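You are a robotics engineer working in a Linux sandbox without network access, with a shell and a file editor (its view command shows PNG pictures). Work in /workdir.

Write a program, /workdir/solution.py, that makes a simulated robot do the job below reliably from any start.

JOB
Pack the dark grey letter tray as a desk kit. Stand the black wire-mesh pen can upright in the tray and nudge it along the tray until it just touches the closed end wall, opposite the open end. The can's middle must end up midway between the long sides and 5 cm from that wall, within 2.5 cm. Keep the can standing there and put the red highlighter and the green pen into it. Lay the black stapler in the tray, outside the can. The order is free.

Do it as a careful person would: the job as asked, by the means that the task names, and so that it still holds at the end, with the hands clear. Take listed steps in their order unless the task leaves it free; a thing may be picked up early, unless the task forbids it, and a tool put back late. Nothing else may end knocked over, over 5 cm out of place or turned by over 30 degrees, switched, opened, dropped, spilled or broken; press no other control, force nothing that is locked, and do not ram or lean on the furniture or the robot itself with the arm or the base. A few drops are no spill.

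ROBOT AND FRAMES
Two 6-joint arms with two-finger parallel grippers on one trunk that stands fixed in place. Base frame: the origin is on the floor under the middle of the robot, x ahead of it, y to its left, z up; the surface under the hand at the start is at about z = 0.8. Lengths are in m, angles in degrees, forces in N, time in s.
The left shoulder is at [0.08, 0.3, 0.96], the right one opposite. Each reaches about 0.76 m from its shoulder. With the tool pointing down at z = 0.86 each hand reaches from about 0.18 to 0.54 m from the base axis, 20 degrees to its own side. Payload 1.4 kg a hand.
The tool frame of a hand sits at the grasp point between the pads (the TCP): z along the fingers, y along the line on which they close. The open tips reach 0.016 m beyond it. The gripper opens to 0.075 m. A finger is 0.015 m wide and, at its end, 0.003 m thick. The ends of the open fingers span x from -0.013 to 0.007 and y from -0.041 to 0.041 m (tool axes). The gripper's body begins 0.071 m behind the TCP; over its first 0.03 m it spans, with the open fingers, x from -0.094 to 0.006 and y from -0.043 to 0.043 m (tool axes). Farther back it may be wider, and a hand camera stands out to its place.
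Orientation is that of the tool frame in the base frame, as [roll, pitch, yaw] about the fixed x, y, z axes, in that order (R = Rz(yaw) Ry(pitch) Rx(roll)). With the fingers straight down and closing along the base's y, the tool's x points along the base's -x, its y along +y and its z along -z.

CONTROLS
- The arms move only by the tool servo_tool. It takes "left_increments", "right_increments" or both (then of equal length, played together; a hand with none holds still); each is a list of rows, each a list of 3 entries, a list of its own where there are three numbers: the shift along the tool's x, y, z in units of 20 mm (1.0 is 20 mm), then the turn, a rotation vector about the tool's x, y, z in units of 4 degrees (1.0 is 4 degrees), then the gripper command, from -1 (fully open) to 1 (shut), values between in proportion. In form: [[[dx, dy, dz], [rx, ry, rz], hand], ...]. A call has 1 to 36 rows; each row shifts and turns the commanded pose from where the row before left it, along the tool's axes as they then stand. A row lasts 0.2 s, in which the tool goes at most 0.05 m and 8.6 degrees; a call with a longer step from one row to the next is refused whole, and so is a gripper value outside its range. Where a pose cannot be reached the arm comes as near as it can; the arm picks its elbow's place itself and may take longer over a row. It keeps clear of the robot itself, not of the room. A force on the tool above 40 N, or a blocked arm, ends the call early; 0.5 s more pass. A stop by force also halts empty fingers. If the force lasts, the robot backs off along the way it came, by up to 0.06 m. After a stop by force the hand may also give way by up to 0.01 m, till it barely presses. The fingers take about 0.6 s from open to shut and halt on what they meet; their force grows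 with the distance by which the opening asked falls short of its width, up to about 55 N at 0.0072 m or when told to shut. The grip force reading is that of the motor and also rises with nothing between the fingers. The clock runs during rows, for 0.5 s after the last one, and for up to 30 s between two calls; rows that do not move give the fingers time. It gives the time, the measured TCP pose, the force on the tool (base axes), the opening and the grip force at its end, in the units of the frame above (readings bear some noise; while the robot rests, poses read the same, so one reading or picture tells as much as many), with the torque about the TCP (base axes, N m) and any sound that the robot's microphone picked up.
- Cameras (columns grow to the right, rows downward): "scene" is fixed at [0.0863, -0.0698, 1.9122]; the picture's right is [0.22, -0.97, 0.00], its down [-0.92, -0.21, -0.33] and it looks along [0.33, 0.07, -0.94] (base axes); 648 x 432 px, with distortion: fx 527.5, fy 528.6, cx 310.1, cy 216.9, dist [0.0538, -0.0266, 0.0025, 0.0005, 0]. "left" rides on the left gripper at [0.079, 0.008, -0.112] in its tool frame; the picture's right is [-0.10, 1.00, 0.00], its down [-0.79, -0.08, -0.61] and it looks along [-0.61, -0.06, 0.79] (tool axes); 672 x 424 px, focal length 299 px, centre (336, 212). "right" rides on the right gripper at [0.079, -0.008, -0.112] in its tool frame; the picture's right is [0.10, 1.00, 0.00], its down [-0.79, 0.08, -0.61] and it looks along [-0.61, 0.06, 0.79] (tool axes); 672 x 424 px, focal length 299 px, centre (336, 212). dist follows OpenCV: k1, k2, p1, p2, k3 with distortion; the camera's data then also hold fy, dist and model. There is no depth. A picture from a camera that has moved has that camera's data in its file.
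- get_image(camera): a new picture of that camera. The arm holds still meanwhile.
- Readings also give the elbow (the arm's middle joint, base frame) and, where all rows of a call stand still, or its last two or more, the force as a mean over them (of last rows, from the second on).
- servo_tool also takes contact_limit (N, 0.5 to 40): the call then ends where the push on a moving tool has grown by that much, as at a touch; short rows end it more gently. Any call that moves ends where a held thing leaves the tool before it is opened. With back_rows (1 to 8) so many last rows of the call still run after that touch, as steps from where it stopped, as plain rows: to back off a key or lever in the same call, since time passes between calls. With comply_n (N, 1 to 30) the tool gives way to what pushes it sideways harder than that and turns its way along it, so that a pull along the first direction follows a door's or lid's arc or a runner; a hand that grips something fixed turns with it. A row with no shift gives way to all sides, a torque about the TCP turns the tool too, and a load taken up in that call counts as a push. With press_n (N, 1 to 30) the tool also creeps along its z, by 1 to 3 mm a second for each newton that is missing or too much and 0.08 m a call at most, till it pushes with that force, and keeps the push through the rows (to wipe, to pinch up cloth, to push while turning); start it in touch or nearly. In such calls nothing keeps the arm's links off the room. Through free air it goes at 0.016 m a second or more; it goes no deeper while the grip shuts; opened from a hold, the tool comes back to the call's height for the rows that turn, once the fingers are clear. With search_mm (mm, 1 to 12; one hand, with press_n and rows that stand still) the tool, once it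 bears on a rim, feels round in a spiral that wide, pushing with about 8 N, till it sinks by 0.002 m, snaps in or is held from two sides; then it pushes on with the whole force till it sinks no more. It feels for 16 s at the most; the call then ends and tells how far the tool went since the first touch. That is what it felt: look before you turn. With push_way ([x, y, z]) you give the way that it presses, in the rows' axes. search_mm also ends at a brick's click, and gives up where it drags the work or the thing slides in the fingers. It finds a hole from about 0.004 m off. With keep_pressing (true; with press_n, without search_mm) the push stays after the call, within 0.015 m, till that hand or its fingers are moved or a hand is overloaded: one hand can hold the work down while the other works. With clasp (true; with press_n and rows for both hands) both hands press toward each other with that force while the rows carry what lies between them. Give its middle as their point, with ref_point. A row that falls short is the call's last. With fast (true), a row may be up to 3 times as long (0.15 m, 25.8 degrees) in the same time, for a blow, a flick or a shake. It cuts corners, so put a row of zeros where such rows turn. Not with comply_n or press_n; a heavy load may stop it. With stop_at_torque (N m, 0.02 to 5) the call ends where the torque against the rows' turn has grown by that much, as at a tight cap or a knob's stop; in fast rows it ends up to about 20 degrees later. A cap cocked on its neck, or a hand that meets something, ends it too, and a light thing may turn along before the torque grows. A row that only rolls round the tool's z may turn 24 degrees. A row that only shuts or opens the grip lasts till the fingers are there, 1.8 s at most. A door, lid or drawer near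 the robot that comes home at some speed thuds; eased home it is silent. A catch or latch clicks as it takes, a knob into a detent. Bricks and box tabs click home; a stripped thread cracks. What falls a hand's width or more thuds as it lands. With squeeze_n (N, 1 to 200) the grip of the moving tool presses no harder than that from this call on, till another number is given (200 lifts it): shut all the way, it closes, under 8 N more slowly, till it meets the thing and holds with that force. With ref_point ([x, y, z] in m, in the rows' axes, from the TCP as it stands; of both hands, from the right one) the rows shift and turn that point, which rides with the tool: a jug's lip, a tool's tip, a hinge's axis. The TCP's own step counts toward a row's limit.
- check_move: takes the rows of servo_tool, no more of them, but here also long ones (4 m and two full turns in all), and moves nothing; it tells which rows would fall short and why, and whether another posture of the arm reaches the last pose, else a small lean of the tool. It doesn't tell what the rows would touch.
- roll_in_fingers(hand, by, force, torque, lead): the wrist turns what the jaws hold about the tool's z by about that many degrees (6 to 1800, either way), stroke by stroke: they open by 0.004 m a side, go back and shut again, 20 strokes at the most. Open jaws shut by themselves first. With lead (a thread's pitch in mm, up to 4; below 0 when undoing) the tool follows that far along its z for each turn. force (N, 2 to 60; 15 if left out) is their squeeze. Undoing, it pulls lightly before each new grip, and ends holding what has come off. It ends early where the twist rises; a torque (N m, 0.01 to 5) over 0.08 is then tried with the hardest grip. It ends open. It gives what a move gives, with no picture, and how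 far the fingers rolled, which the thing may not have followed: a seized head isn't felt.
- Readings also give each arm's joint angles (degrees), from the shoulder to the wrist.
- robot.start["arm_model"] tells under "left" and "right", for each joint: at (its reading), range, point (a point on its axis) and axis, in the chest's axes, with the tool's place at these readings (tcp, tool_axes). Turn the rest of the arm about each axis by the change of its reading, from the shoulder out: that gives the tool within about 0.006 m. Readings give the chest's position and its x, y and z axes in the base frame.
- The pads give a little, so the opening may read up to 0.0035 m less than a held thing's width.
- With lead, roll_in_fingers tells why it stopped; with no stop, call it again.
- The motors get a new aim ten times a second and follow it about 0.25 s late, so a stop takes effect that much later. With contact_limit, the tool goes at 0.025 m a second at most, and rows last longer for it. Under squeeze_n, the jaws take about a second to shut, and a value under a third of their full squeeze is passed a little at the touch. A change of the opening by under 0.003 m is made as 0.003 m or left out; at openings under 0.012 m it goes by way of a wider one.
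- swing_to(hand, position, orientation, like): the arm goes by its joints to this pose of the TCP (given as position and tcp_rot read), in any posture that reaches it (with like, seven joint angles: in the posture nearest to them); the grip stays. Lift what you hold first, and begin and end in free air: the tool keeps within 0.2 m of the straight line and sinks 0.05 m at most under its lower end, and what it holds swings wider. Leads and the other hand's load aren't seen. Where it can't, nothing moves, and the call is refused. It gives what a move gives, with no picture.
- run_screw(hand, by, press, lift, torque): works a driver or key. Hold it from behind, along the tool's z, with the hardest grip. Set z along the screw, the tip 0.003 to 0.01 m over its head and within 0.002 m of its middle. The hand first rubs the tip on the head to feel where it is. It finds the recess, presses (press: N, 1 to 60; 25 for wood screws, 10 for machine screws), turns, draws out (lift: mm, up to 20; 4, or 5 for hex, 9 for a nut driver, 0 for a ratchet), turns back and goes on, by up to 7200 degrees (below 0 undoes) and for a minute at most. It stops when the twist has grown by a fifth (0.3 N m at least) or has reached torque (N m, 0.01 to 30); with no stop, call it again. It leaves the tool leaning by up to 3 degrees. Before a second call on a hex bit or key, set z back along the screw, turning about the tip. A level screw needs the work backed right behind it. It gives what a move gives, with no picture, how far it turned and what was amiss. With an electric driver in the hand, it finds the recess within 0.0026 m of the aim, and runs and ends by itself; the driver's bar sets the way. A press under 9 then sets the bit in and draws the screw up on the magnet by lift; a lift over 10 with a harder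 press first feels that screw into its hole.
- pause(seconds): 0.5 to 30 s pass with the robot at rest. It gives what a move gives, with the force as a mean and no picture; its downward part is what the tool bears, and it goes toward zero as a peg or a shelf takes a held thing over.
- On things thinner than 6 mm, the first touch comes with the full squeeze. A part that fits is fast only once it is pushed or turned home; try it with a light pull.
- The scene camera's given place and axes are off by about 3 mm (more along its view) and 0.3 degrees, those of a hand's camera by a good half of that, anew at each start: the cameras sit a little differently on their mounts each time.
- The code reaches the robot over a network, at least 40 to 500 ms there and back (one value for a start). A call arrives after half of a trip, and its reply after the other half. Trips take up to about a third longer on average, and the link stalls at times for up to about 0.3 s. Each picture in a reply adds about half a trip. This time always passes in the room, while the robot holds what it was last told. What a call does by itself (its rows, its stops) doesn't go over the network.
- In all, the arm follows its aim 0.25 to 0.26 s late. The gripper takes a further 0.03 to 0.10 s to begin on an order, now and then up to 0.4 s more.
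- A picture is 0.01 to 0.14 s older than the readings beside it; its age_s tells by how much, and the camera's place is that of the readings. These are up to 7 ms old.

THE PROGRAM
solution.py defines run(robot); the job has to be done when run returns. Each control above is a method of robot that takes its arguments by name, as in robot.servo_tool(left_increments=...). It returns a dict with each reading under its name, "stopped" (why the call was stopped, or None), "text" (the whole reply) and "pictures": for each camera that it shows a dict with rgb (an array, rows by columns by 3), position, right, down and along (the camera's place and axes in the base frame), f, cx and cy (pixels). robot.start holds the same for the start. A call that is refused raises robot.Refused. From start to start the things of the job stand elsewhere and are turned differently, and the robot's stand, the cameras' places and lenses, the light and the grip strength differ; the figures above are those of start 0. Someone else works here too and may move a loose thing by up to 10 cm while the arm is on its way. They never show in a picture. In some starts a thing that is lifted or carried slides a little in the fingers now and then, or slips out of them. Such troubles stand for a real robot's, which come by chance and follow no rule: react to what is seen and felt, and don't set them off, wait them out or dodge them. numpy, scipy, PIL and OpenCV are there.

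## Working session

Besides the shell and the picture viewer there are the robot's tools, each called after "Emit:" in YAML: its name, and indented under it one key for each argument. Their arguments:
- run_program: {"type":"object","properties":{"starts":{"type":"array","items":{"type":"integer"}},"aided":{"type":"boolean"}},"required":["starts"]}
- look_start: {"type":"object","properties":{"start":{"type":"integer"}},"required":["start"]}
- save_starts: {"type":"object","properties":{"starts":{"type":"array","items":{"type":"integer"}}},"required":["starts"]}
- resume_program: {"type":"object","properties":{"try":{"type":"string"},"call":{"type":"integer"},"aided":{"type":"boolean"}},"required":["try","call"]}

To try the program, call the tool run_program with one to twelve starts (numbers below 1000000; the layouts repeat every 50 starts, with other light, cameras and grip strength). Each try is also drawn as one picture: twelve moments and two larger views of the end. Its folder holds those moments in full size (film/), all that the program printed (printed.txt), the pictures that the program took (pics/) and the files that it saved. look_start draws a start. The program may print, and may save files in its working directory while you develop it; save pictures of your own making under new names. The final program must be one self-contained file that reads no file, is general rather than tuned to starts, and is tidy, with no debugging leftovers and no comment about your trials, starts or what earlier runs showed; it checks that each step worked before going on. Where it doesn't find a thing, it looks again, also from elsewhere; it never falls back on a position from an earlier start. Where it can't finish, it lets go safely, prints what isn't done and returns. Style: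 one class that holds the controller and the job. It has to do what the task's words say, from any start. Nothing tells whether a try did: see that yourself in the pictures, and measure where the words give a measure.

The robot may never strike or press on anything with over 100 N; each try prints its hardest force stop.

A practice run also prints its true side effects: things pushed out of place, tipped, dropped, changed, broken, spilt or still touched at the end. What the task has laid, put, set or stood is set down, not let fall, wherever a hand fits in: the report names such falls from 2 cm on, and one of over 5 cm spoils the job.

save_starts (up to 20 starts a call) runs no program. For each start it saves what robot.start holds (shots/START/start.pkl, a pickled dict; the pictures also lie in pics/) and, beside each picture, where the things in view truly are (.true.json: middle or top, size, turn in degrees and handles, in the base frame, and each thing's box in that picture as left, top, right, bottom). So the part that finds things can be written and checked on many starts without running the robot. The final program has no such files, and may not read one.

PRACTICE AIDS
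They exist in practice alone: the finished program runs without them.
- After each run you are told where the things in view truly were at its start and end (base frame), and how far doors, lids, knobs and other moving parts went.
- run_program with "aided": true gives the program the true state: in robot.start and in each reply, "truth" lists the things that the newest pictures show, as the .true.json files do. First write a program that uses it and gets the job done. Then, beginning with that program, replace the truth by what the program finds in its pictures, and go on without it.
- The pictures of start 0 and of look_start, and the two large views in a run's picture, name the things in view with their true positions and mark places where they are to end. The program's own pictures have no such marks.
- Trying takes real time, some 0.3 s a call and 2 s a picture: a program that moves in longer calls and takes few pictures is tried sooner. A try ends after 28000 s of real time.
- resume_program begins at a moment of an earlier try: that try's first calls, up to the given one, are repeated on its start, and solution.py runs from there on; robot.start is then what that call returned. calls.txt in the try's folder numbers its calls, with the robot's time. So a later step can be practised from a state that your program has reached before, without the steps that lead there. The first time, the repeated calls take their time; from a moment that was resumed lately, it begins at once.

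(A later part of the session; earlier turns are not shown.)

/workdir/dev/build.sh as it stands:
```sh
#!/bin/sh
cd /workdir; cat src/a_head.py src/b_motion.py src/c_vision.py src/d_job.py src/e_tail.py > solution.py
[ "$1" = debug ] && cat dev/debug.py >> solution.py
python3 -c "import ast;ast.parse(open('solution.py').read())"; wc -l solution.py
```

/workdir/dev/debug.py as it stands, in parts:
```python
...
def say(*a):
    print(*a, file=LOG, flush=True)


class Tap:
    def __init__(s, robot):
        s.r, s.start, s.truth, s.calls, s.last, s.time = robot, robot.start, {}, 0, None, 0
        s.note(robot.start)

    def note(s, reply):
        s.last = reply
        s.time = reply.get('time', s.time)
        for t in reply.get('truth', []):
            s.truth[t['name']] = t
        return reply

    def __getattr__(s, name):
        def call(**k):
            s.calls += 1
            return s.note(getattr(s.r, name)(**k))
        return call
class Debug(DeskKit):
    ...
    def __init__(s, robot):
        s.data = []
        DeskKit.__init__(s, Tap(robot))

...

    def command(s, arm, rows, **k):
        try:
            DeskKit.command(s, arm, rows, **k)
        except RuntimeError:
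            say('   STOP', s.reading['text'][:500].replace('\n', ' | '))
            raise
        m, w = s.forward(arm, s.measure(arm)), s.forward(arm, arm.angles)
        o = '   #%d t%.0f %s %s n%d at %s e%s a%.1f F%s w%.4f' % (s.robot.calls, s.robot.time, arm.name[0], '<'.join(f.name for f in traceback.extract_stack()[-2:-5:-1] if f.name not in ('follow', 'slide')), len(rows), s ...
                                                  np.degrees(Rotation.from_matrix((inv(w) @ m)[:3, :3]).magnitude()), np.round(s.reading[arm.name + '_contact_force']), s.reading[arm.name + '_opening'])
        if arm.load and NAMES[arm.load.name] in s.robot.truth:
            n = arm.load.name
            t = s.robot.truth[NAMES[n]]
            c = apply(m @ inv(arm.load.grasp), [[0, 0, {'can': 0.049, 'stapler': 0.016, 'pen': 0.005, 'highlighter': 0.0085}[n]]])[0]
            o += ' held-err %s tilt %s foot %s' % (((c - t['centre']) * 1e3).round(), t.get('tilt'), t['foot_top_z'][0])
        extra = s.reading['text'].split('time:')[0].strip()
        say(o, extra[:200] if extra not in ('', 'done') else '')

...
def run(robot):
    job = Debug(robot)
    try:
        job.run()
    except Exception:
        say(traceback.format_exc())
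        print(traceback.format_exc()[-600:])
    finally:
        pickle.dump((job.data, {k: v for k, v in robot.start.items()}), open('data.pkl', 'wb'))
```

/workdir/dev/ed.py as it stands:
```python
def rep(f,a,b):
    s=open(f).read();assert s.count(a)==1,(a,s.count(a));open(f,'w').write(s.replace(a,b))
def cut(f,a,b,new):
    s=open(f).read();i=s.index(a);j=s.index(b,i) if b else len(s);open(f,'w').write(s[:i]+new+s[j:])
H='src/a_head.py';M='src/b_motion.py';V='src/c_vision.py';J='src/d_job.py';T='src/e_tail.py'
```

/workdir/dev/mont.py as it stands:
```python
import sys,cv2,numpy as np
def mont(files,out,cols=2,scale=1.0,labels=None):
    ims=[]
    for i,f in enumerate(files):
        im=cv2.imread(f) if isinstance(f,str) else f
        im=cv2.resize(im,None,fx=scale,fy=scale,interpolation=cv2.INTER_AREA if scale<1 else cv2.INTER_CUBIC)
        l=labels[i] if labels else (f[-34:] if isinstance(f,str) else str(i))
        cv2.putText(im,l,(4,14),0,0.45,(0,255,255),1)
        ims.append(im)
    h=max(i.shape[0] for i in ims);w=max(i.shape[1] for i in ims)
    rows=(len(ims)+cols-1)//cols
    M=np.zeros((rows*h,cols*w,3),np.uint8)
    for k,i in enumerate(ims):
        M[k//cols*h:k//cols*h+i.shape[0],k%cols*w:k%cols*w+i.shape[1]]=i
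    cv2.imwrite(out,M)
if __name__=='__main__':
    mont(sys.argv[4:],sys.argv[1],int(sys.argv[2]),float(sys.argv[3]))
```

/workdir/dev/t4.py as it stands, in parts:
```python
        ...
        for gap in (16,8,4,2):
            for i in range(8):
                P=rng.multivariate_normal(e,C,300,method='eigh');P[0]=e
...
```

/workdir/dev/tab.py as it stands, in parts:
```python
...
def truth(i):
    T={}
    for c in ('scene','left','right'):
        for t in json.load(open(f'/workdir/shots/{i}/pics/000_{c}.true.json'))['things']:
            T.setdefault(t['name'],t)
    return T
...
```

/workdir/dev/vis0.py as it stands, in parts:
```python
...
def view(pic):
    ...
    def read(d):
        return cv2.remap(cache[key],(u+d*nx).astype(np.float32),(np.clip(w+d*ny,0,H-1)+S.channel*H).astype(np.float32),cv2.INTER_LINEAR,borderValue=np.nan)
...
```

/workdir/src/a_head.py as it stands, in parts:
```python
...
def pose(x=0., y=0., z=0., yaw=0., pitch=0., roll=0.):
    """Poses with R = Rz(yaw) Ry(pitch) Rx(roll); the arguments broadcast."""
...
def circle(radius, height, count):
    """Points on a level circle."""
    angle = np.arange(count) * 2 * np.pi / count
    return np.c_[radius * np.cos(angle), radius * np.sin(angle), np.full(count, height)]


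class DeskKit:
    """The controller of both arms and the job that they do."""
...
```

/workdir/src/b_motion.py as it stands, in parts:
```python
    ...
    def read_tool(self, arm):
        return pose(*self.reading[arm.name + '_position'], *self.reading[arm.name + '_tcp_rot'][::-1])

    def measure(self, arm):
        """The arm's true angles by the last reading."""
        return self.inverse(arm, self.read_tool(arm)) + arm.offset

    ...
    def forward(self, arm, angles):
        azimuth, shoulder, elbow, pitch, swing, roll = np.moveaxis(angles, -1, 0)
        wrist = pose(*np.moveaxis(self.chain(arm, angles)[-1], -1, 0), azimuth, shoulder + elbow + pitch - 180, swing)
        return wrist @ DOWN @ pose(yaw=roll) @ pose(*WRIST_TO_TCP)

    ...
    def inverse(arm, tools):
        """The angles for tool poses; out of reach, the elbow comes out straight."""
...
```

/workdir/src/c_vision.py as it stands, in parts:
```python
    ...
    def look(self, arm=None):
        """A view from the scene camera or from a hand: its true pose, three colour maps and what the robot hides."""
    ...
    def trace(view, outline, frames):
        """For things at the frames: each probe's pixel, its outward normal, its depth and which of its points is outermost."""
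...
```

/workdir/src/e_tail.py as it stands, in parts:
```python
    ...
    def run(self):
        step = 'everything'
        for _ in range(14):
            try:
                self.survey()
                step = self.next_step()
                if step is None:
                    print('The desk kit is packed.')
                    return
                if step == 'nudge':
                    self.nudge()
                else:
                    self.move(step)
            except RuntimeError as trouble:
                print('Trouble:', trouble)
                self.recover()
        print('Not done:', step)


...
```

```bash
cd /workdir && cut -c1-200 runs/007_start17/log.txt | grep -v '^SURVEY' | grep -v 'settle<\|travel<park\| see ' | head -100
```

```text
   #1 t2 l withdraw n7 at [0.396 0.299 0.958] e[-1. -1. -2.] a0.4 F[-1.  0. -3.] w0.0750 
   #3 t9 r withdraw n8 at [ 0.396 -0.297  0.959] e[-1.  0. -1.] a0.3 F[ 0. -0. -2.] w0.0750 
PLAN can right 0.7 stand None
   #6 t26 r travel<calibrate n36 at [0.46  0.145 0.937] e[1. 2. 2.] a0.6 F[-5. -7. -2.] w0.0750 
 calib [(array([0., 0., 0., 0., 0., 0.]), array([0., 0., 0.])), (array([ 0.1,  0.5,  0.4, -1.6, -1.7,  0.7]), array([ 0.1, -0.3, -0.1]))] tray [ 3. -3. -0.] +0
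   #8 t30 r travel<calibrate n11 at [ 0.584 -0.051  0.949] e[ 0. -1. -7.] a0.5 F[ 3.  2. -1.] w0.0750 
 calib [(array([0., 0., 0., 0., 0., 0.]), array([0., 0., 0.])), (array([-0.7, -0.1,  0.6, -1.2, -0.3,  0.8]), array([ 0.9, -0.6, -0.7]))] tray [ 8. -2. -0.] +1
   #10 t32 r travel<calibrate n7 at [0.527 0.048 0.962] e[-1.  1. -1.] a0.3 F[5. 4. 1.] w0.0750 
 calib [(array([0., 0., 0., 0., 0., 0.]), array([0., 0., 0.])), (array([-0.6, -0.4,  1.2, -1.5, -0.3,  0.8]), array([ 0.5, -0.8, -1.4]))] tray [ 7. -2. -0.] +1
   #12 t36 r travel<pick n10 at [ 0.658 -0.101  0.97 ] e[-1.  0. -4.] a0.5 F[13.  6.  3.] w0.0520 
  refine can 0.60 seen 0.47 [  7. -12.  -0.] -133
 inspect can before [10. -2. -0.] -133 after [  7. -12.  -0.] -133
   #14 t38 r travel<pick n2 at [ 0.662 -0.11   0.977] e[ 1. -1.  3.] a0.7 F[-4. -1. -0.] w0.0520 
   #15 t40 r descend n6 at [ 0.669 -0.109  0.93 ] e[ 1. -2.  3.] a0.6 F[-4. -1.  0.] w0.0520 
   #19 t45 r descend n7 at [ 0.672 -0.108  0.896] e[ 1. -2. 12.] a1.0 F[2. 1. 2.] w0.0520 
   #20 t48 r withdraw n8 at [ 0.665 -0.11   0.958] e[-1. -3. -2.] a0.6 F[ 0.  0. -2.] w0.0520 
PLAN can right 1.0 stand None
   #25 t72 r travel<pick n46 at [ 0.674 -0.097  0.984] e[ 0. -0. 10.] a1.3 F[-10.  -4.  -2.] w0.0520 
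  refine can 0.85 seen 0.28 [ 3. -8. -0.] -133
 inspect can before [10. -2. -0.] -133 after [ 3. -8. -0.] -133
   #27 t73 r travel<pick n2 at [ 0.672 -0.102  0.983] e[ 0. -1.  8.] a1.2 F[-3.  0.  0.] w0.0520 
   #28 t75 r descend n6 at [ 0.675 -0.101  0.937] e[ 1. -1. 11.] a1.4 F[4. 1. 2.] w0.0520 
   #32 t81 r descend n7 at [ 0.677 -0.098  0.892] e[1. 2. 8.] a1.0 F[ 1. -1.  2.] w0.0520 
   #33 t83 r jaws<pick<move n2 at [ 0.677 -0.098  0.887] e[1. 2. 3.] a0.8 F[2. 2. 1.] w0.0070 
   #34 t86 r withdraw n9 at [ 0.669 -0.1    0.962] e[ -3.   2. -13.] a1.5 F[-4. -1. -4.] w0.0060 held-err [ 1. -7. -5.] tilt 5 foot 0.87 
   #35 t90 r travel<approach n18 at [0.547 0.116 0.979] e[-5. -1. -7.] a1.6 F[-1. -1. -1.] w0.0060 held-err [ 5. -6. -3.] tilt 7 foot 0.883 
   #36 t92 r descend n6 at [0.552 0.121 0.938] e[-6.  0. -0.] a0.7 F[-1. -2. -0.] w0.0060 held-err [ 5. -7. -2.] tilt 4 foot 0.844 
   #40 t98 r descend n9 at [0.56  0.124 0.902] e[ 1.  1. 10.] a1.0 F[2. 1. 0.] w0.0060 held-err [ 6. -8. -1.] tilt 4 foot 0.808 
 release can {'centre': [0.581, 0.106, 0.86], 'yaw': 172.0, 'tilt': 4, 'foot_top_z': [0.808, 0.913]}
   #41 t99 r jaws<release<release n2 at [0.563 0.127 0.904] e[ 3.  4. 11.] a2.1 F[5. 4. 2.] w0.0360 
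   #42 t102 r withdraw n9 at [0.558 0.119 0.991] e[5. 2. 9.] a1.9 F[12.  9.  3.] w0.0360 
 released can {'centre': [0.584, 0.107, 0.853], 'yaw': 173.0, 'tilt': 0, 'foot_top_z': [0.804, 0.902]}
NUDGE from [ 0.057 -0.011  0.004]
   #47 t123 l travel<calibrate n25 at [0.463 0.023 0.95 ] e[-2.  1.  0.] a0.5 F[ 1. -1. -1.] w0.0750 
 calib [(array([ 0.1, -0.2, -0.1, -1.3, -0.4, -1.3]), array([ 0.3, -0.2, -0. ])), (array([-0.8, -0.4,  1.3, -1.5, -0.3,  0.7]), array([ 0.4, -0.8, -1.4]))] tray [ 8. -4.  0.] +1
   #49 t127 l travel<calibrate n12 at [0.539 0.12  1.027] e[-0. -1. -1.] a0.4 F[-1.  1. -2.] w0.0750 
 calib [(array([ 0.2, -0.8,  0.4, -1.5, -0.8, -1. ]), array([ 0.7, -1.4,  0.3])), (array([-0.8, -0.4,  1.3, -1.5, -0.3,  0.8]), array([ 0.4, -0.8, -1.4]))] tray [ 8. -4.  0.] +1
   #51 t131 l travel<calibrate n12 at [0.457 0.036 0.999] e[-1.  0.  3.] a0.3 F[0. 2. 0.] w0.0750 
 calib [(array([ 0.2, -0.8,  0.3, -1.5, -0.8, -1.1]), array([ 1.5, -1.6,  0.4])), (array([-0.7, -0.5,  1.3, -1.5, -0.3,  0.7]), array([ 0.4, -0.9, -1.7]))] tray [ 7. -4.  0.] +1
NUDGE from [ 0.058 -0.013  0.004]
   #55 t146 l travel<approach n29 at [0.629 0.121 0.949] e[-3. -0.  1.] a0.3 F[-12.   2.  -2.] w0.0540 
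   #56 t148 l descend n5 at [0.634 0.12  0.92 ] e[-1. -1.  3.] a0.2 F[-4.  2.  1.] w0.0540 
   #60 t154 l descend n6 at [0.635 0.119 0.894] e[-1. -1.  3.] a0.8 F[-4.  1.  1.] w0.0540 
   #62 t161 l nudge n28 at [0.557 0.112 0.891] e[6. 1. 1.] a1.0 F[ 9. -1. -0.] w0.0540 
   #64 t163 l withdraw n2 at [0.557 0.112 0.891] e[-6. -1. -1.] a1.0 F[-6.  0. -0.] w0.0540 
   #65 t165 l withdraw n6 at [0.558 0.113 0.943] e[-5.  1. -6.] a1.9 F[-1.  1. -2.] w0.0540 
 push left 0.7 w 0.054 [-10.  54.  54.  36. -20. -36.] [0.62  0.119 0.891]
NUDGE from [ 0.131 -0.051  0.004]
   #68 t180 l travel<approach n31 at [0.48  0.19  0.949] e[-7. -2.  1.] a1.8 F[-6.  2. -2.] w0.0490 
   #69 t182 l descend n4 at [0.48  0.19  0.927] e[-6. -2. -1.] a1.7 F[2. 1. 1.] w0.0490 
   #72 t186 l descend n4 at [0.486 0.19  0.91 ] e[-0. -1.  1.] a0.4 F[1. 0. 0.] w0.0490 
   #73 t191 l nudge n22 at [0.492 0.127 0.915] e[3. 2. 5.] a0.6 F[-6.  2. -1.] w0.0490 
   #77 t196 l withdraw n2 at [0.486 0.138 0.906] e[-1.  0. -3.] a0.4 F[ 9. -3.  1.] w0.0490 
   #78 t197 l withdraw n5 at [0.487 0.137 0.946] e[-1.  0. -0.] a0.5 F[-2.  1. -1.] w0.0490 
 push left 1.2 w 0.049 [-10.  36.  73.  66.  -1. -87.] [0.487 0.175 0.91 ]
PLAN stapler left 1.7 stand None
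   #81 t211 l travel<pick n28 at [0.319 0.262 0.928] e[-1. -3. -2.] a0.4 F[3. 2. 2.] w0.0700 
  refine stapler 0.73 seen 0.68 [ 1.  8. -0.] +1
 inspect stapler before [ 6. -3. -0.] +1 after [ 1.  8. -0.] +1
   #83 t213 l travel<pick n2 at [0.314 0.275 0.93 ] e[-2. -2.  0.] a0.3 F[3. 0. 2.] w0.0700 
   #84 t215 l descend n6 at [0.314 0.276 0.881] e[-2.  0. -1.] a0.3 F[ 0. -1.  2.] w0.0700 
   #88 t220 l descend n8 at [0.315 0.275 0.839] e[-1. -1. -1.] a0.6 F[0. 2. 4.] w0.0700 
   #89 t222 l jaws<pick<move n2 at [0.314 0.275 0.837] e[-2. -1. -2.] a0.8 F[-1.  2.  2.] w0.0345 
   #90 t225 l withdraw n9 at [0.308 0.278 0.923] e[-8.  1. -7.] a2.6 F[-1. -1. -6.] w0.0345 held-err [-1.  9. -1.] tilt 3 foot 0.881 
   #91 t231 l travel<approach n23 at [0.599 0.123 0.92 ] e[-10.   2. -13.] a3.5 F[-8.  3. -4.] w0.0345 held-err [-4. -2.  5.] tilt 1 foot 0.873 
   #92 t233 l descend n6 at [0.602 0.12  0.871] e[-10.   0. -14.] a2.6 F[-11.   5.  -2.] w0.0345 held-err [-3. -3.  5.] tilt 3 foot 0.823 
   #96 t239 l descend n9 at [0.615 0.121 0.848] e[2. 1. 9.] a1.0 F[-2.  0.  1.] w0.0345 held-err [-2.  0.  5.] tilt 1 foot 0.804 
 release stapler {'centre': [0.636, 0.114, 0.82], 'yaw': -19.0, 'tilt': 1, 'foot_top_z': [0.804, 0.836]}
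   #97 t240 l jaws<release<release n2 at [0.62  0.119 0.85 ] e[ 7. -0. 11.] a2.1 F[-15.   4.  -0.] w0.0575 
   #98 t243 l withdraw n9 at [0.618 0.121 0.94 ] e[ 9.  0. 11.] a2.7 F[14. -4.  3.] w0.0575 
 released stapler {'centre': [0.636, 0.114, 0.82], 'yaw': -19.0, 'tilt': 0, 'foot_top_z': [0.804, 0.836]}
   #100 t245 l withdraw n4 at [0.615 0.123 0.97 ] e[10.  1. 10.] a2.7 F[ 8. -3.  1.] w0.0575 
PLAN highlighter right 1.0 stand None
   #104 t263 r travel<pick n39 at [ 0.362 -0.084  0.894] e[9. 3. 7.] a3.0 F[-2. -2.  0.] w0.0420 
  refine highlighter 0.60 seen 0.97 [-1.  2.  0.] +2
 inspect highlighter before [0. 0. 0.] +0 after [-1.  2.  0.] +2
   #106 t264 r travel<pick n2 at [ 0.36  -0.081  0.893] e[6. 3. 7.] a2.6 F[-4. -2. -1.] w0.0420 
   #107 t266 r descend n5 at [ 0.361 -0.08   0.857] e[7. 5. 7.] a3.0 F[-0.  0.  0.] w0.0420 
   #111 t271 r descend n7 at [ 0.353 -0.085  0.817] e[-0. -0.  3.] a0.3 F[-0. -0.  4.] w0.0420 
   #112 t274 r jaws<pick<move n2 at [ 0.354 -0.083  0.817] e[1. 1. 3.] a0.8 F[2. 0. 3.] w0.0160 
   #113 t276 r withdraw n7 at [ 0.351 -0.086  0.882] e[-3. -1. -2.] a0.6 F[-0.  0. -2.] w0.0160 held-err [-1.  2. -0.] tilt 1 foot 0.865 
   #114 t284 r travel<approach n35 at [0.468 0.081 1.033] e[-2. -3. -3.] a1.0 F[-2. -3. -1.] w0.0160 held-err [ 5. -9. -3.] tilt 92 foot 0.925 
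   #116 t287 r descend n8 at [0.473 0.084 0.977] e[3. 0. 2.] a0.4 F[-1.  0.  2.] w0.0160 held-err [  7. -11.  -2.] tilt 93 foot 0.869 
   #120 t293 r descend n10 at [0.468 0.084 0.924] e[-2.  2.  4.] a0.7 F[-1. -1.  2.] w0.0160 held-err [  5. -10.  -3.] tilt 93 foot 0.815 
 release highlighter {'centre': [0.47, 0.099, 0.877], 'yaw': -150.0, 'tilt': 93, 'foot_top_z': [0.815, 0.938]}
   #121 t294 r jaws<release<release n2 at [0.469 0.085 0.924] e[-1.  3.  5.] a0.9 F[-1. -0.  2.] w0.0360 
   #122 t297 r withdraw n7 at [0.469 0.086 0.99 ] e[-1.  2.  2.] a0.6 F[ 0.  0. -3.] w0.0360 
 released highlighter {'centre': [0.473, 0.101, 0.869], 'yaw': 17.0, 'tilt': 90, 'foot_top_z': [0.808, 0.93]}
PLAN pen left 4.1 stand None
   #128 t322 l travel<pick n42 at [ 0.406 -0.002  0.898] e[ 6. -8. 10.] a3.3 F[-3.  6.  0.] w0.0357 
  refine pen 0.75 seen 0.94 [ 7. -1. -0.] -1
 inspect pen before [ 6. -5. -0.] -0 after [ 7. -1. -0.] -1
   #130 t325 l travel<pick n10 at [0.409 0.003 0.898] e[ 8. -8. 10.] a4.0 F[-1.  2.  2.] w0.0357 
   #131 t326 l descend n5 at [0.409 0.001 0.862] e[  8. -10.  11.] a4.0 F[-1. -1.  2.] w0.0357 
   #135 t332 l descend n7 at [0.402 0.009 0.83 ] e[ 1. -2. 15.] a1.0 F[-2.  1.  5.] w0.0357 
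   #136 t335 l withdraw n13 at [0.394 0.017 0.959] e[ 0. -0. -1.] a0.5 F[-1.  4. -2.] w0.0357 
PLAN pen left 4.3 stand None
   #141 t358 l travel<pick n42 at [0.4   0.007 0.892] e[ 0. -0.  4.] a0.4 F[-6. 11. -0.] w0.0357 
  refine pen 0.77 seen 1.00 [ 7. -1. -0.] -1
 inspect pen before [ 6. -5. -0.] -0 after [ 7. -1. -0.] -1
```

```bash
cd /workdir && grep '^SURVEY' runs/007_start17/log.txt | head -6 | sed 's/.*tray {/tray {/' | cut -c1-260; grep -n 'see tray' runs/007_start17/log.txt | head -6; cat > dev/load.py <<'E'
import sys,pickle,glob,time;sys.path.insert(0,'/workdir/dev')
exec(''.join(open('/workdir/src/'+f).read() for f in('a_head.py','b_motion.py','c_vision.py','d_job.py','e_tail.py')))
from mont import mont
np.set_printoptions(suppress=True,linewidth=200,precision=3)
NAMES={'can':'pen pot','highlighter':'highlighter','pen':'pen','stapler':'stapler'}
def true_things(T):
    out={}
    t=T.get('letter tray') or T.get('top letter tray')
    if t: c=t.get('centre',t.get('top'));out['tray']=pose(c[0],c[1],0.8,t['yaw']+90)
    for n,k in NAMES.items():
        if k in T: c=T[k]['centre'];out[n]=pose(c[0],c[1],T[k]['foot_top_z'][0],T[k]['yaw'])
    return out
def load(run):
    data,start=pickle.load(open(glob.glob(f'/workdir/runs/{run}/data.pkl')[0],'rb'))[:2]
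    return data,start
def restore(start,d,kit=None,calib=True):
    """A DeskKit in the state of record d and the view."""
    r=Record(start=start,get_image=lambda camera:{'pictures':{camera:d['pic']}})
    s=kit or DeskKit(r);s.robot=r
    s.reading=d['reading'];s.things=dict(d['things']);s.packed=set(d['packed'])
    if calib: s.scene_error=d['scene_error']
    for a,v in zip(s.arms,d['arms']):
        if calib: a.offset,a.mount=v['offset'].copy(),v['mount'].copy()
        a.load=v['load'] and Record(**v['load']);a.angles=s.measure(a)
    arm={'left':s.arms[0],'right':s.arms[1]}.get(d['cam'])
    return s,arm,s.look(arm)
def image(d,gain=1.0,gamma=1.0):
    p=d['pic'];rgb=p['rgb']
    if 'dist' in p:
        K,I=[np.array([[p['f'],0,p['cx']],[0,fy,p['cy']],[0,0,1]]) for fy in (p.get('fy',p['f']),p['f'])]
        rgb=cv2.remap(rgb,*cv2.initUndistortRectifyMap(K,np.array(p['dist'],float),None,I,rgb.shape[1::-1],cv2.CV_32FC1),cv2.INTER_CUBIC)
    return np.ascontiguousarray((255*((rgb[...,::-1]/255.*gain).clip(0,1))**gamma).astype(np.uint8))
def draw(s,im,view,name,frame,col,k=1):
    px=s.trace(view,s.outlines[name],frame[None])[0][0]
    for p in px:
        if np.abs(p).max()<3000: cv2.circle(im,tuple(np.round((p+0.5)*k-0.5).astype(int)),1,col,-1)
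E
cat > dev/s1.py <<'E'
from load import *
ims=[];lab=[]
for run,tags in [(a.split(':')[0],a.split(':')[1].split(',')) for a in sys.argv[1:]]:
    data,start=load(run)
    for d in data:
        if d['tag'] in tags or str(d['call']) in tags:
            s,arm,v=restore(start,d);im=image(d,1,0.6)
            im[v.hidden>0]=(im[v.hidden>0]*0.8+[40,0,0]).astype(np.uint8)
            for n,f in s.things.items(): draw(s,im,v,n,f,(0,0,255))
            ims.append(im);lab.append(f"{run} #{d['call']} {d['tag']}")
mont(ims[:6],'v/m.png',2,1.0,lab);print(len(ims))
E
python3 dev/s1.py 007_start0:14,42,55 007_start1:54,14 007_start3:13
```

```text
tray {'top': [0.633, 0.094, 0.804], 'yaw': 85.0} can in tray [-0.065  0.217  0.   ]
tray {'top': [0.633, 0.094, 0.804], 'yaw': 85.0} can in tray [-0.065  0.217  0.   ]
tray {'top': [0.633, 0.094, 0.804], 'yaw': 85.0} can in tray [ 0.05  -0.009  0.004]
tray {'top': [0.633, 0.094, 0.804], 'yaw': 85.0} can in tray [ 0.05  -0.009  0.004]
tray {'top': [0.603, 0.091, 0.804], 'yaw': 90.0} can in tray [ 0.124 -0.047  0.004]
tray {'top': [0.602, 0.09, 0.804], 'yaw': 90.0} can in tray [0.125 0.004 0.004]
5: see tray ('0.69', '[ 3. -3. -0.] +0') 
29: see tray ('0.69', '[ 7. -2. -0.] +1') 
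58: see tray ('0.70', '[ 7. -2.  0.] +1') 
72: see tray ('0.68', '[ 8. -4.  0.] +1') 
92: see tray ('0.74', '[ 7. -4.  0.] +0') 
112: see tray ('0.74', '[ 6. -4.  0.] +0') 
6
```

View /workdir/v/m.png

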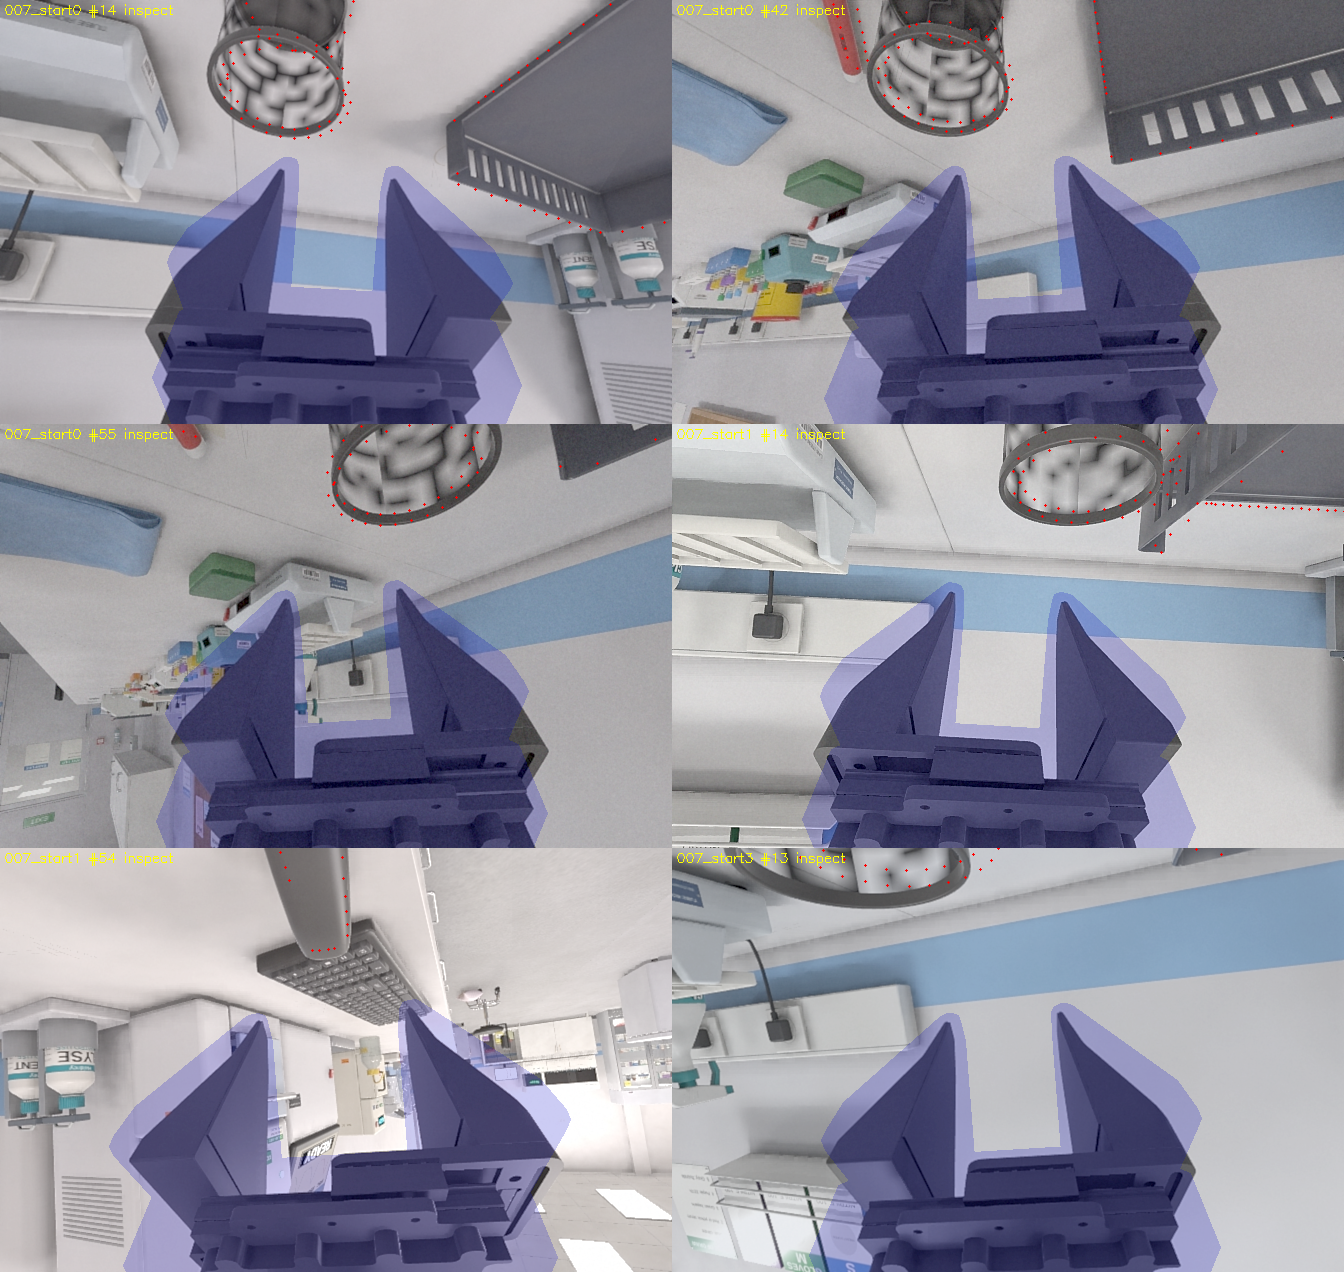

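```bash
cd /workdir && ls runs/007_start17/film runs/007_start17/pics | tr '\n' ' ' | cut -c1-1500; echo; sed -n 50,68p runs/007_start17/calls.txt | cut -c1-200; grep -n '#5[5-9]\|#6[0-6]' runs/007_start17/log.txt | cut -c1-150
```

```text
runs/007_start17/film: 00_0s.png 01_26s.png 02_69s.png 03_95s.png 04_123s.png 05_172s.png 06_203s.png 07_284s.png 08_345s.png 09_404s.png 10_521s.png 11_544s.png  runs/007_start17/pics: 000_left.json 000_left.png 000_right.json 000_right.png 000_scene.json 000_scene.png 007_scene.json 007_scene.png 010_right.json 010_right.png 012_right.json 012_right.png 015_right.json 015_right.png 017_right.json 017_right.png 030_scene.json 030_scene.png 034_right.json 034_right.png 056_right.json 056_right.png 060_scene.json 060_scene.png 063_left.json 063_left.png 065_left.json 065_left.png 068_left.json 068_left.png 070_scene.json 070_scene.png 086_scene.json 086_scene.png 102_scene.json 102_scene.png 104_left.json 104_left.png 123_left.json 123_left.png 127_scene.json 127_scene.png 130_right.json 130_right.png 150_right.json 150_right.png 154_scene.json 154_scene.png 157_left.json 157_left.png 169_scene.json 169_scene.png 172_left.json 172_left.png 183_scene.json 183_scene.png 186_left.json 186_left.png 196_scene.json 196_scene.png 199_left.json 199_left.png 209_scene.json 209_scene.png 212_left.json 212_left.png 220_scene.json 220_scene.png 223_left.json 223_left.png 231_scene.json 231_scene.png 234_left.json 234_left.png 

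50 126.8 s get_image
51 130.7 s servo_tool
52 130.9 s get_image
53 137.5 s servo_tool
54 137.7 s get_image
55 145.9 s servo_tool
56 147.7 s servo_tool
57 148.7 s servo_tool
58 150.3 s servo_tool
59 151.5 s servo_tool
60 153.5 s servo_tool
61 154.6 s servo_tool
62 160.9 s servo_tool
63 162.0 s servo_tool
64 163.3 s servo_tool
65 165.2 s servo_tool
66 171.6 s servo_tool
67 171.8 s get_image
68 180.5 s servo_tool
79:   #55 t146 l travel<approach n29 at [0.629 0.121 0.949] e[-3. -0.  1.] a0.3 F[-12.   2.  -2.] w0.0540 
80:   #56 t148 l descend n5 at [0.634 0.12  0.92 ] e[-1. -1.  3.] a0.2 F[-4.  2.  1.] w0.0540 
81:   #57 t149 l settle<descend n2 at [0.636 0.121 0.915] e[ 2.  0. -2.] a0.4 F[-13.   2.  -2.] w0.0540 
82:   #58 t150 l settle<descend n2 at [0.631 0.121 0.917] e[-4.  0. -1.] a1.0 F[11. -1.  1.] w0.0540 
83:   #59 t152 l settle<descend n2 at [0.637 0.122 0.917] e[ 2.  2. -1.] a0.7 F[11. -2.  1.] w0.0540 
84:   #60 t154 l descend n6 at [0.635 0.119 0.894] e[-1. -1.  3.] a0.8 F[-4.  1.  1.] w0.0540 
85:   #61 t155 l settle<nudge n2 at [0.636 0.121 0.889] e[ 1.  0. -1.] a0.5 F[-9.  1. -1.] w0.0540 
86:   #62 t161 l nudge n28 at [0.557 0.112 0.891] e[6. 1. 1.] a1.0 F[ 9. -1. -0.] w0.0540 
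87:   #63 t162 l settle<nudge n2 at [0.551 0.111 0.891] e[ 1. -0.  1.] a0.4 F[ 6. -0. -1.] w0.0540 
88:   #64 t163 l withdraw n2 at [0.557 0.112 0.891] e[-6. -1. -1.] a1.0 F[-6.  0. -0.] w0.0540 
89:   #65 t165 l withdraw n6 at [0.558 0.113 0.943] e[-5.  1. -6.] a1.9 F[-1.  1. -2.] w0.0540 
91:   #66 t172 l travel<park n27 at [0.203 0.505 1.038] e[-4. -4. -1.] a1.6 F[2. 1. 1.] w0.0540 
```

```bash
cd /workdir && python3 - <<'E'
import sys;sys.path.insert(0,'dev')
from load import *
ims=[]
for f in('070','086','102','154'):
    im=cv2.imread(f'runs/007_start17/pics/{f}_scene.png');ims.append((255*(im/255.)**0.6).astype(np.uint8))
mont(ims,'v/m.png',2,1.0,['070','086','102','154'])
E
```

```text
(no output)
```

View /workdir/v/m.png

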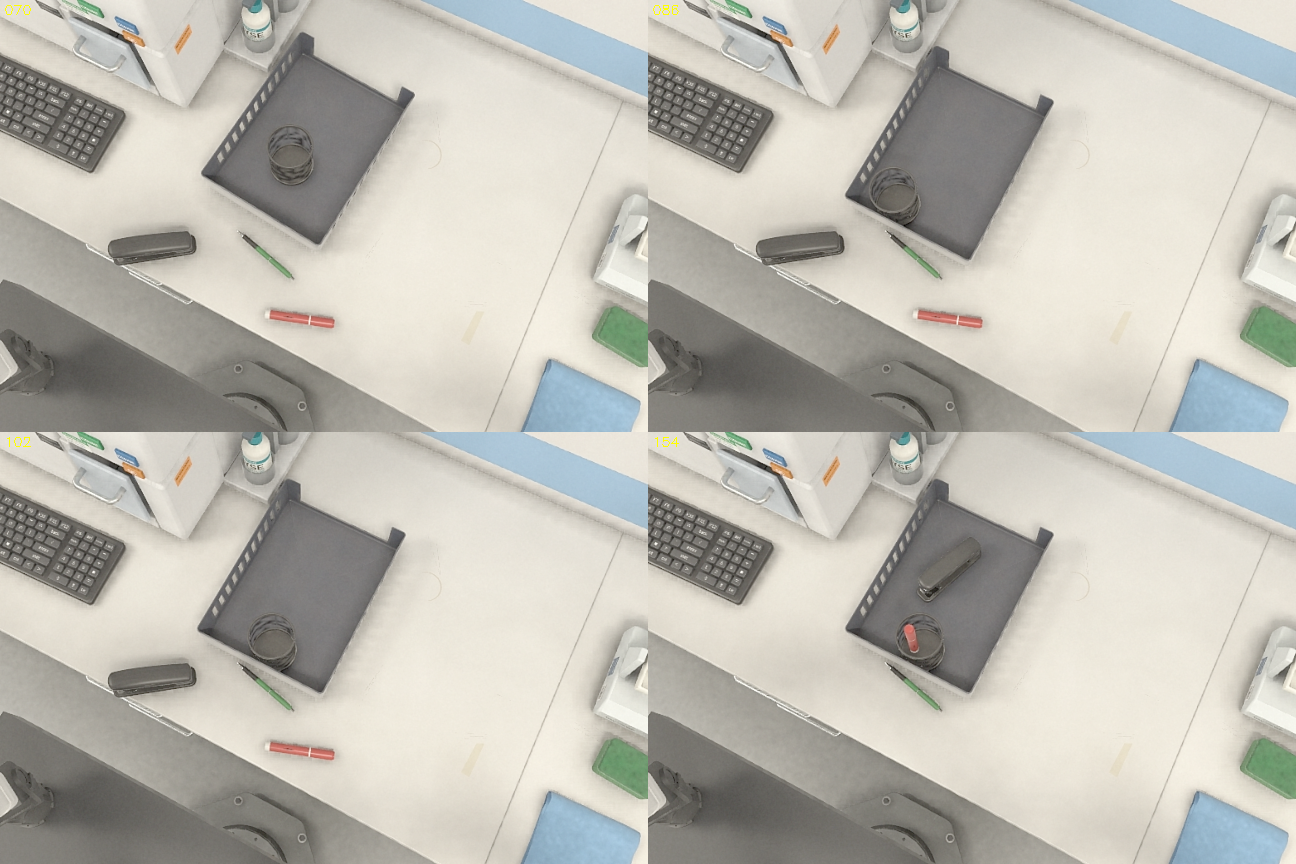

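```bash
cd /workdir && python3 - <<'E'
import sys;sys.path.insert(0,'dev')
from ed import *
D='dev/debug.py'
rep(D,"""        for t in reply.get('truth', []):
            s.truth[t['name']] = t
""","""        for t in reply.get('truth', []):
            old = s.truth.get(t['name'])
            s.truth[t['name']] = t
            if old and t['name'] != s.held and t['name'] not in ('stapler arm', 'top letter tray'):
                a, b = [np.array(v.get('centre', v.get('top'))) for v in (old, t)]
                if norm(a - b) > 0.0018:
                    say('      MOVED #%d' % s.calls, t['name'], a, '->', b, 'yaw', old.get('yaw'), t.get('yaw'), 'tilt', t.get('tilt'))
""")
rep(D,"        s.note(robot.start)\n","        s.held = None\n        s.note(robot.start)\n")
rep(D,"""    def command(s, arm, rows, **k):
        try:
""","""    def command(s, arm, rows, **k):
        s.robot.held = arm.load and NAMES[arm.load.name]
        try:
""")
rep(D,"        m, w = s.forward(arm, s.measure(arm)), s.forward(arm, arm.angles)\n","""        m, w = s.forward(arm, s.measure(arm)), s.forward(arm, arm.angles)
        s.moves.append(dict(arm=arm.name, call=s.robot.calls, aim=s.inverse(arm, arm.aim), got=s.inverse(arm, s.read_tool(arm)), slack=arm.slack.copy(), lag=arm.lag.copy(), want=arm.angles - arm.offset, rows=len(rows),
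                            tag=[f.name for f in traceback.extract_stack()[-2:-6:-1]], load=arm.load and dict(vars(arm.load)), truth=dict(s.robot.truth), joints=s.reading[arm.name + '_joint angles'], force=s.reading[arm.name + '_contact_force']))
""")
rep(D,"        s.data = []\n","        s.data, s.moves = [], []\n")
rep(D,"{k: v for k, v in robot.start.items()}), open","{k: v for k, v in robot.start.items()}, job.moves), open")
rep('src/e_tail.py',"range(14)","range(8)")
E
dev/build.sh debug
```

```text
1200 solution.py
```

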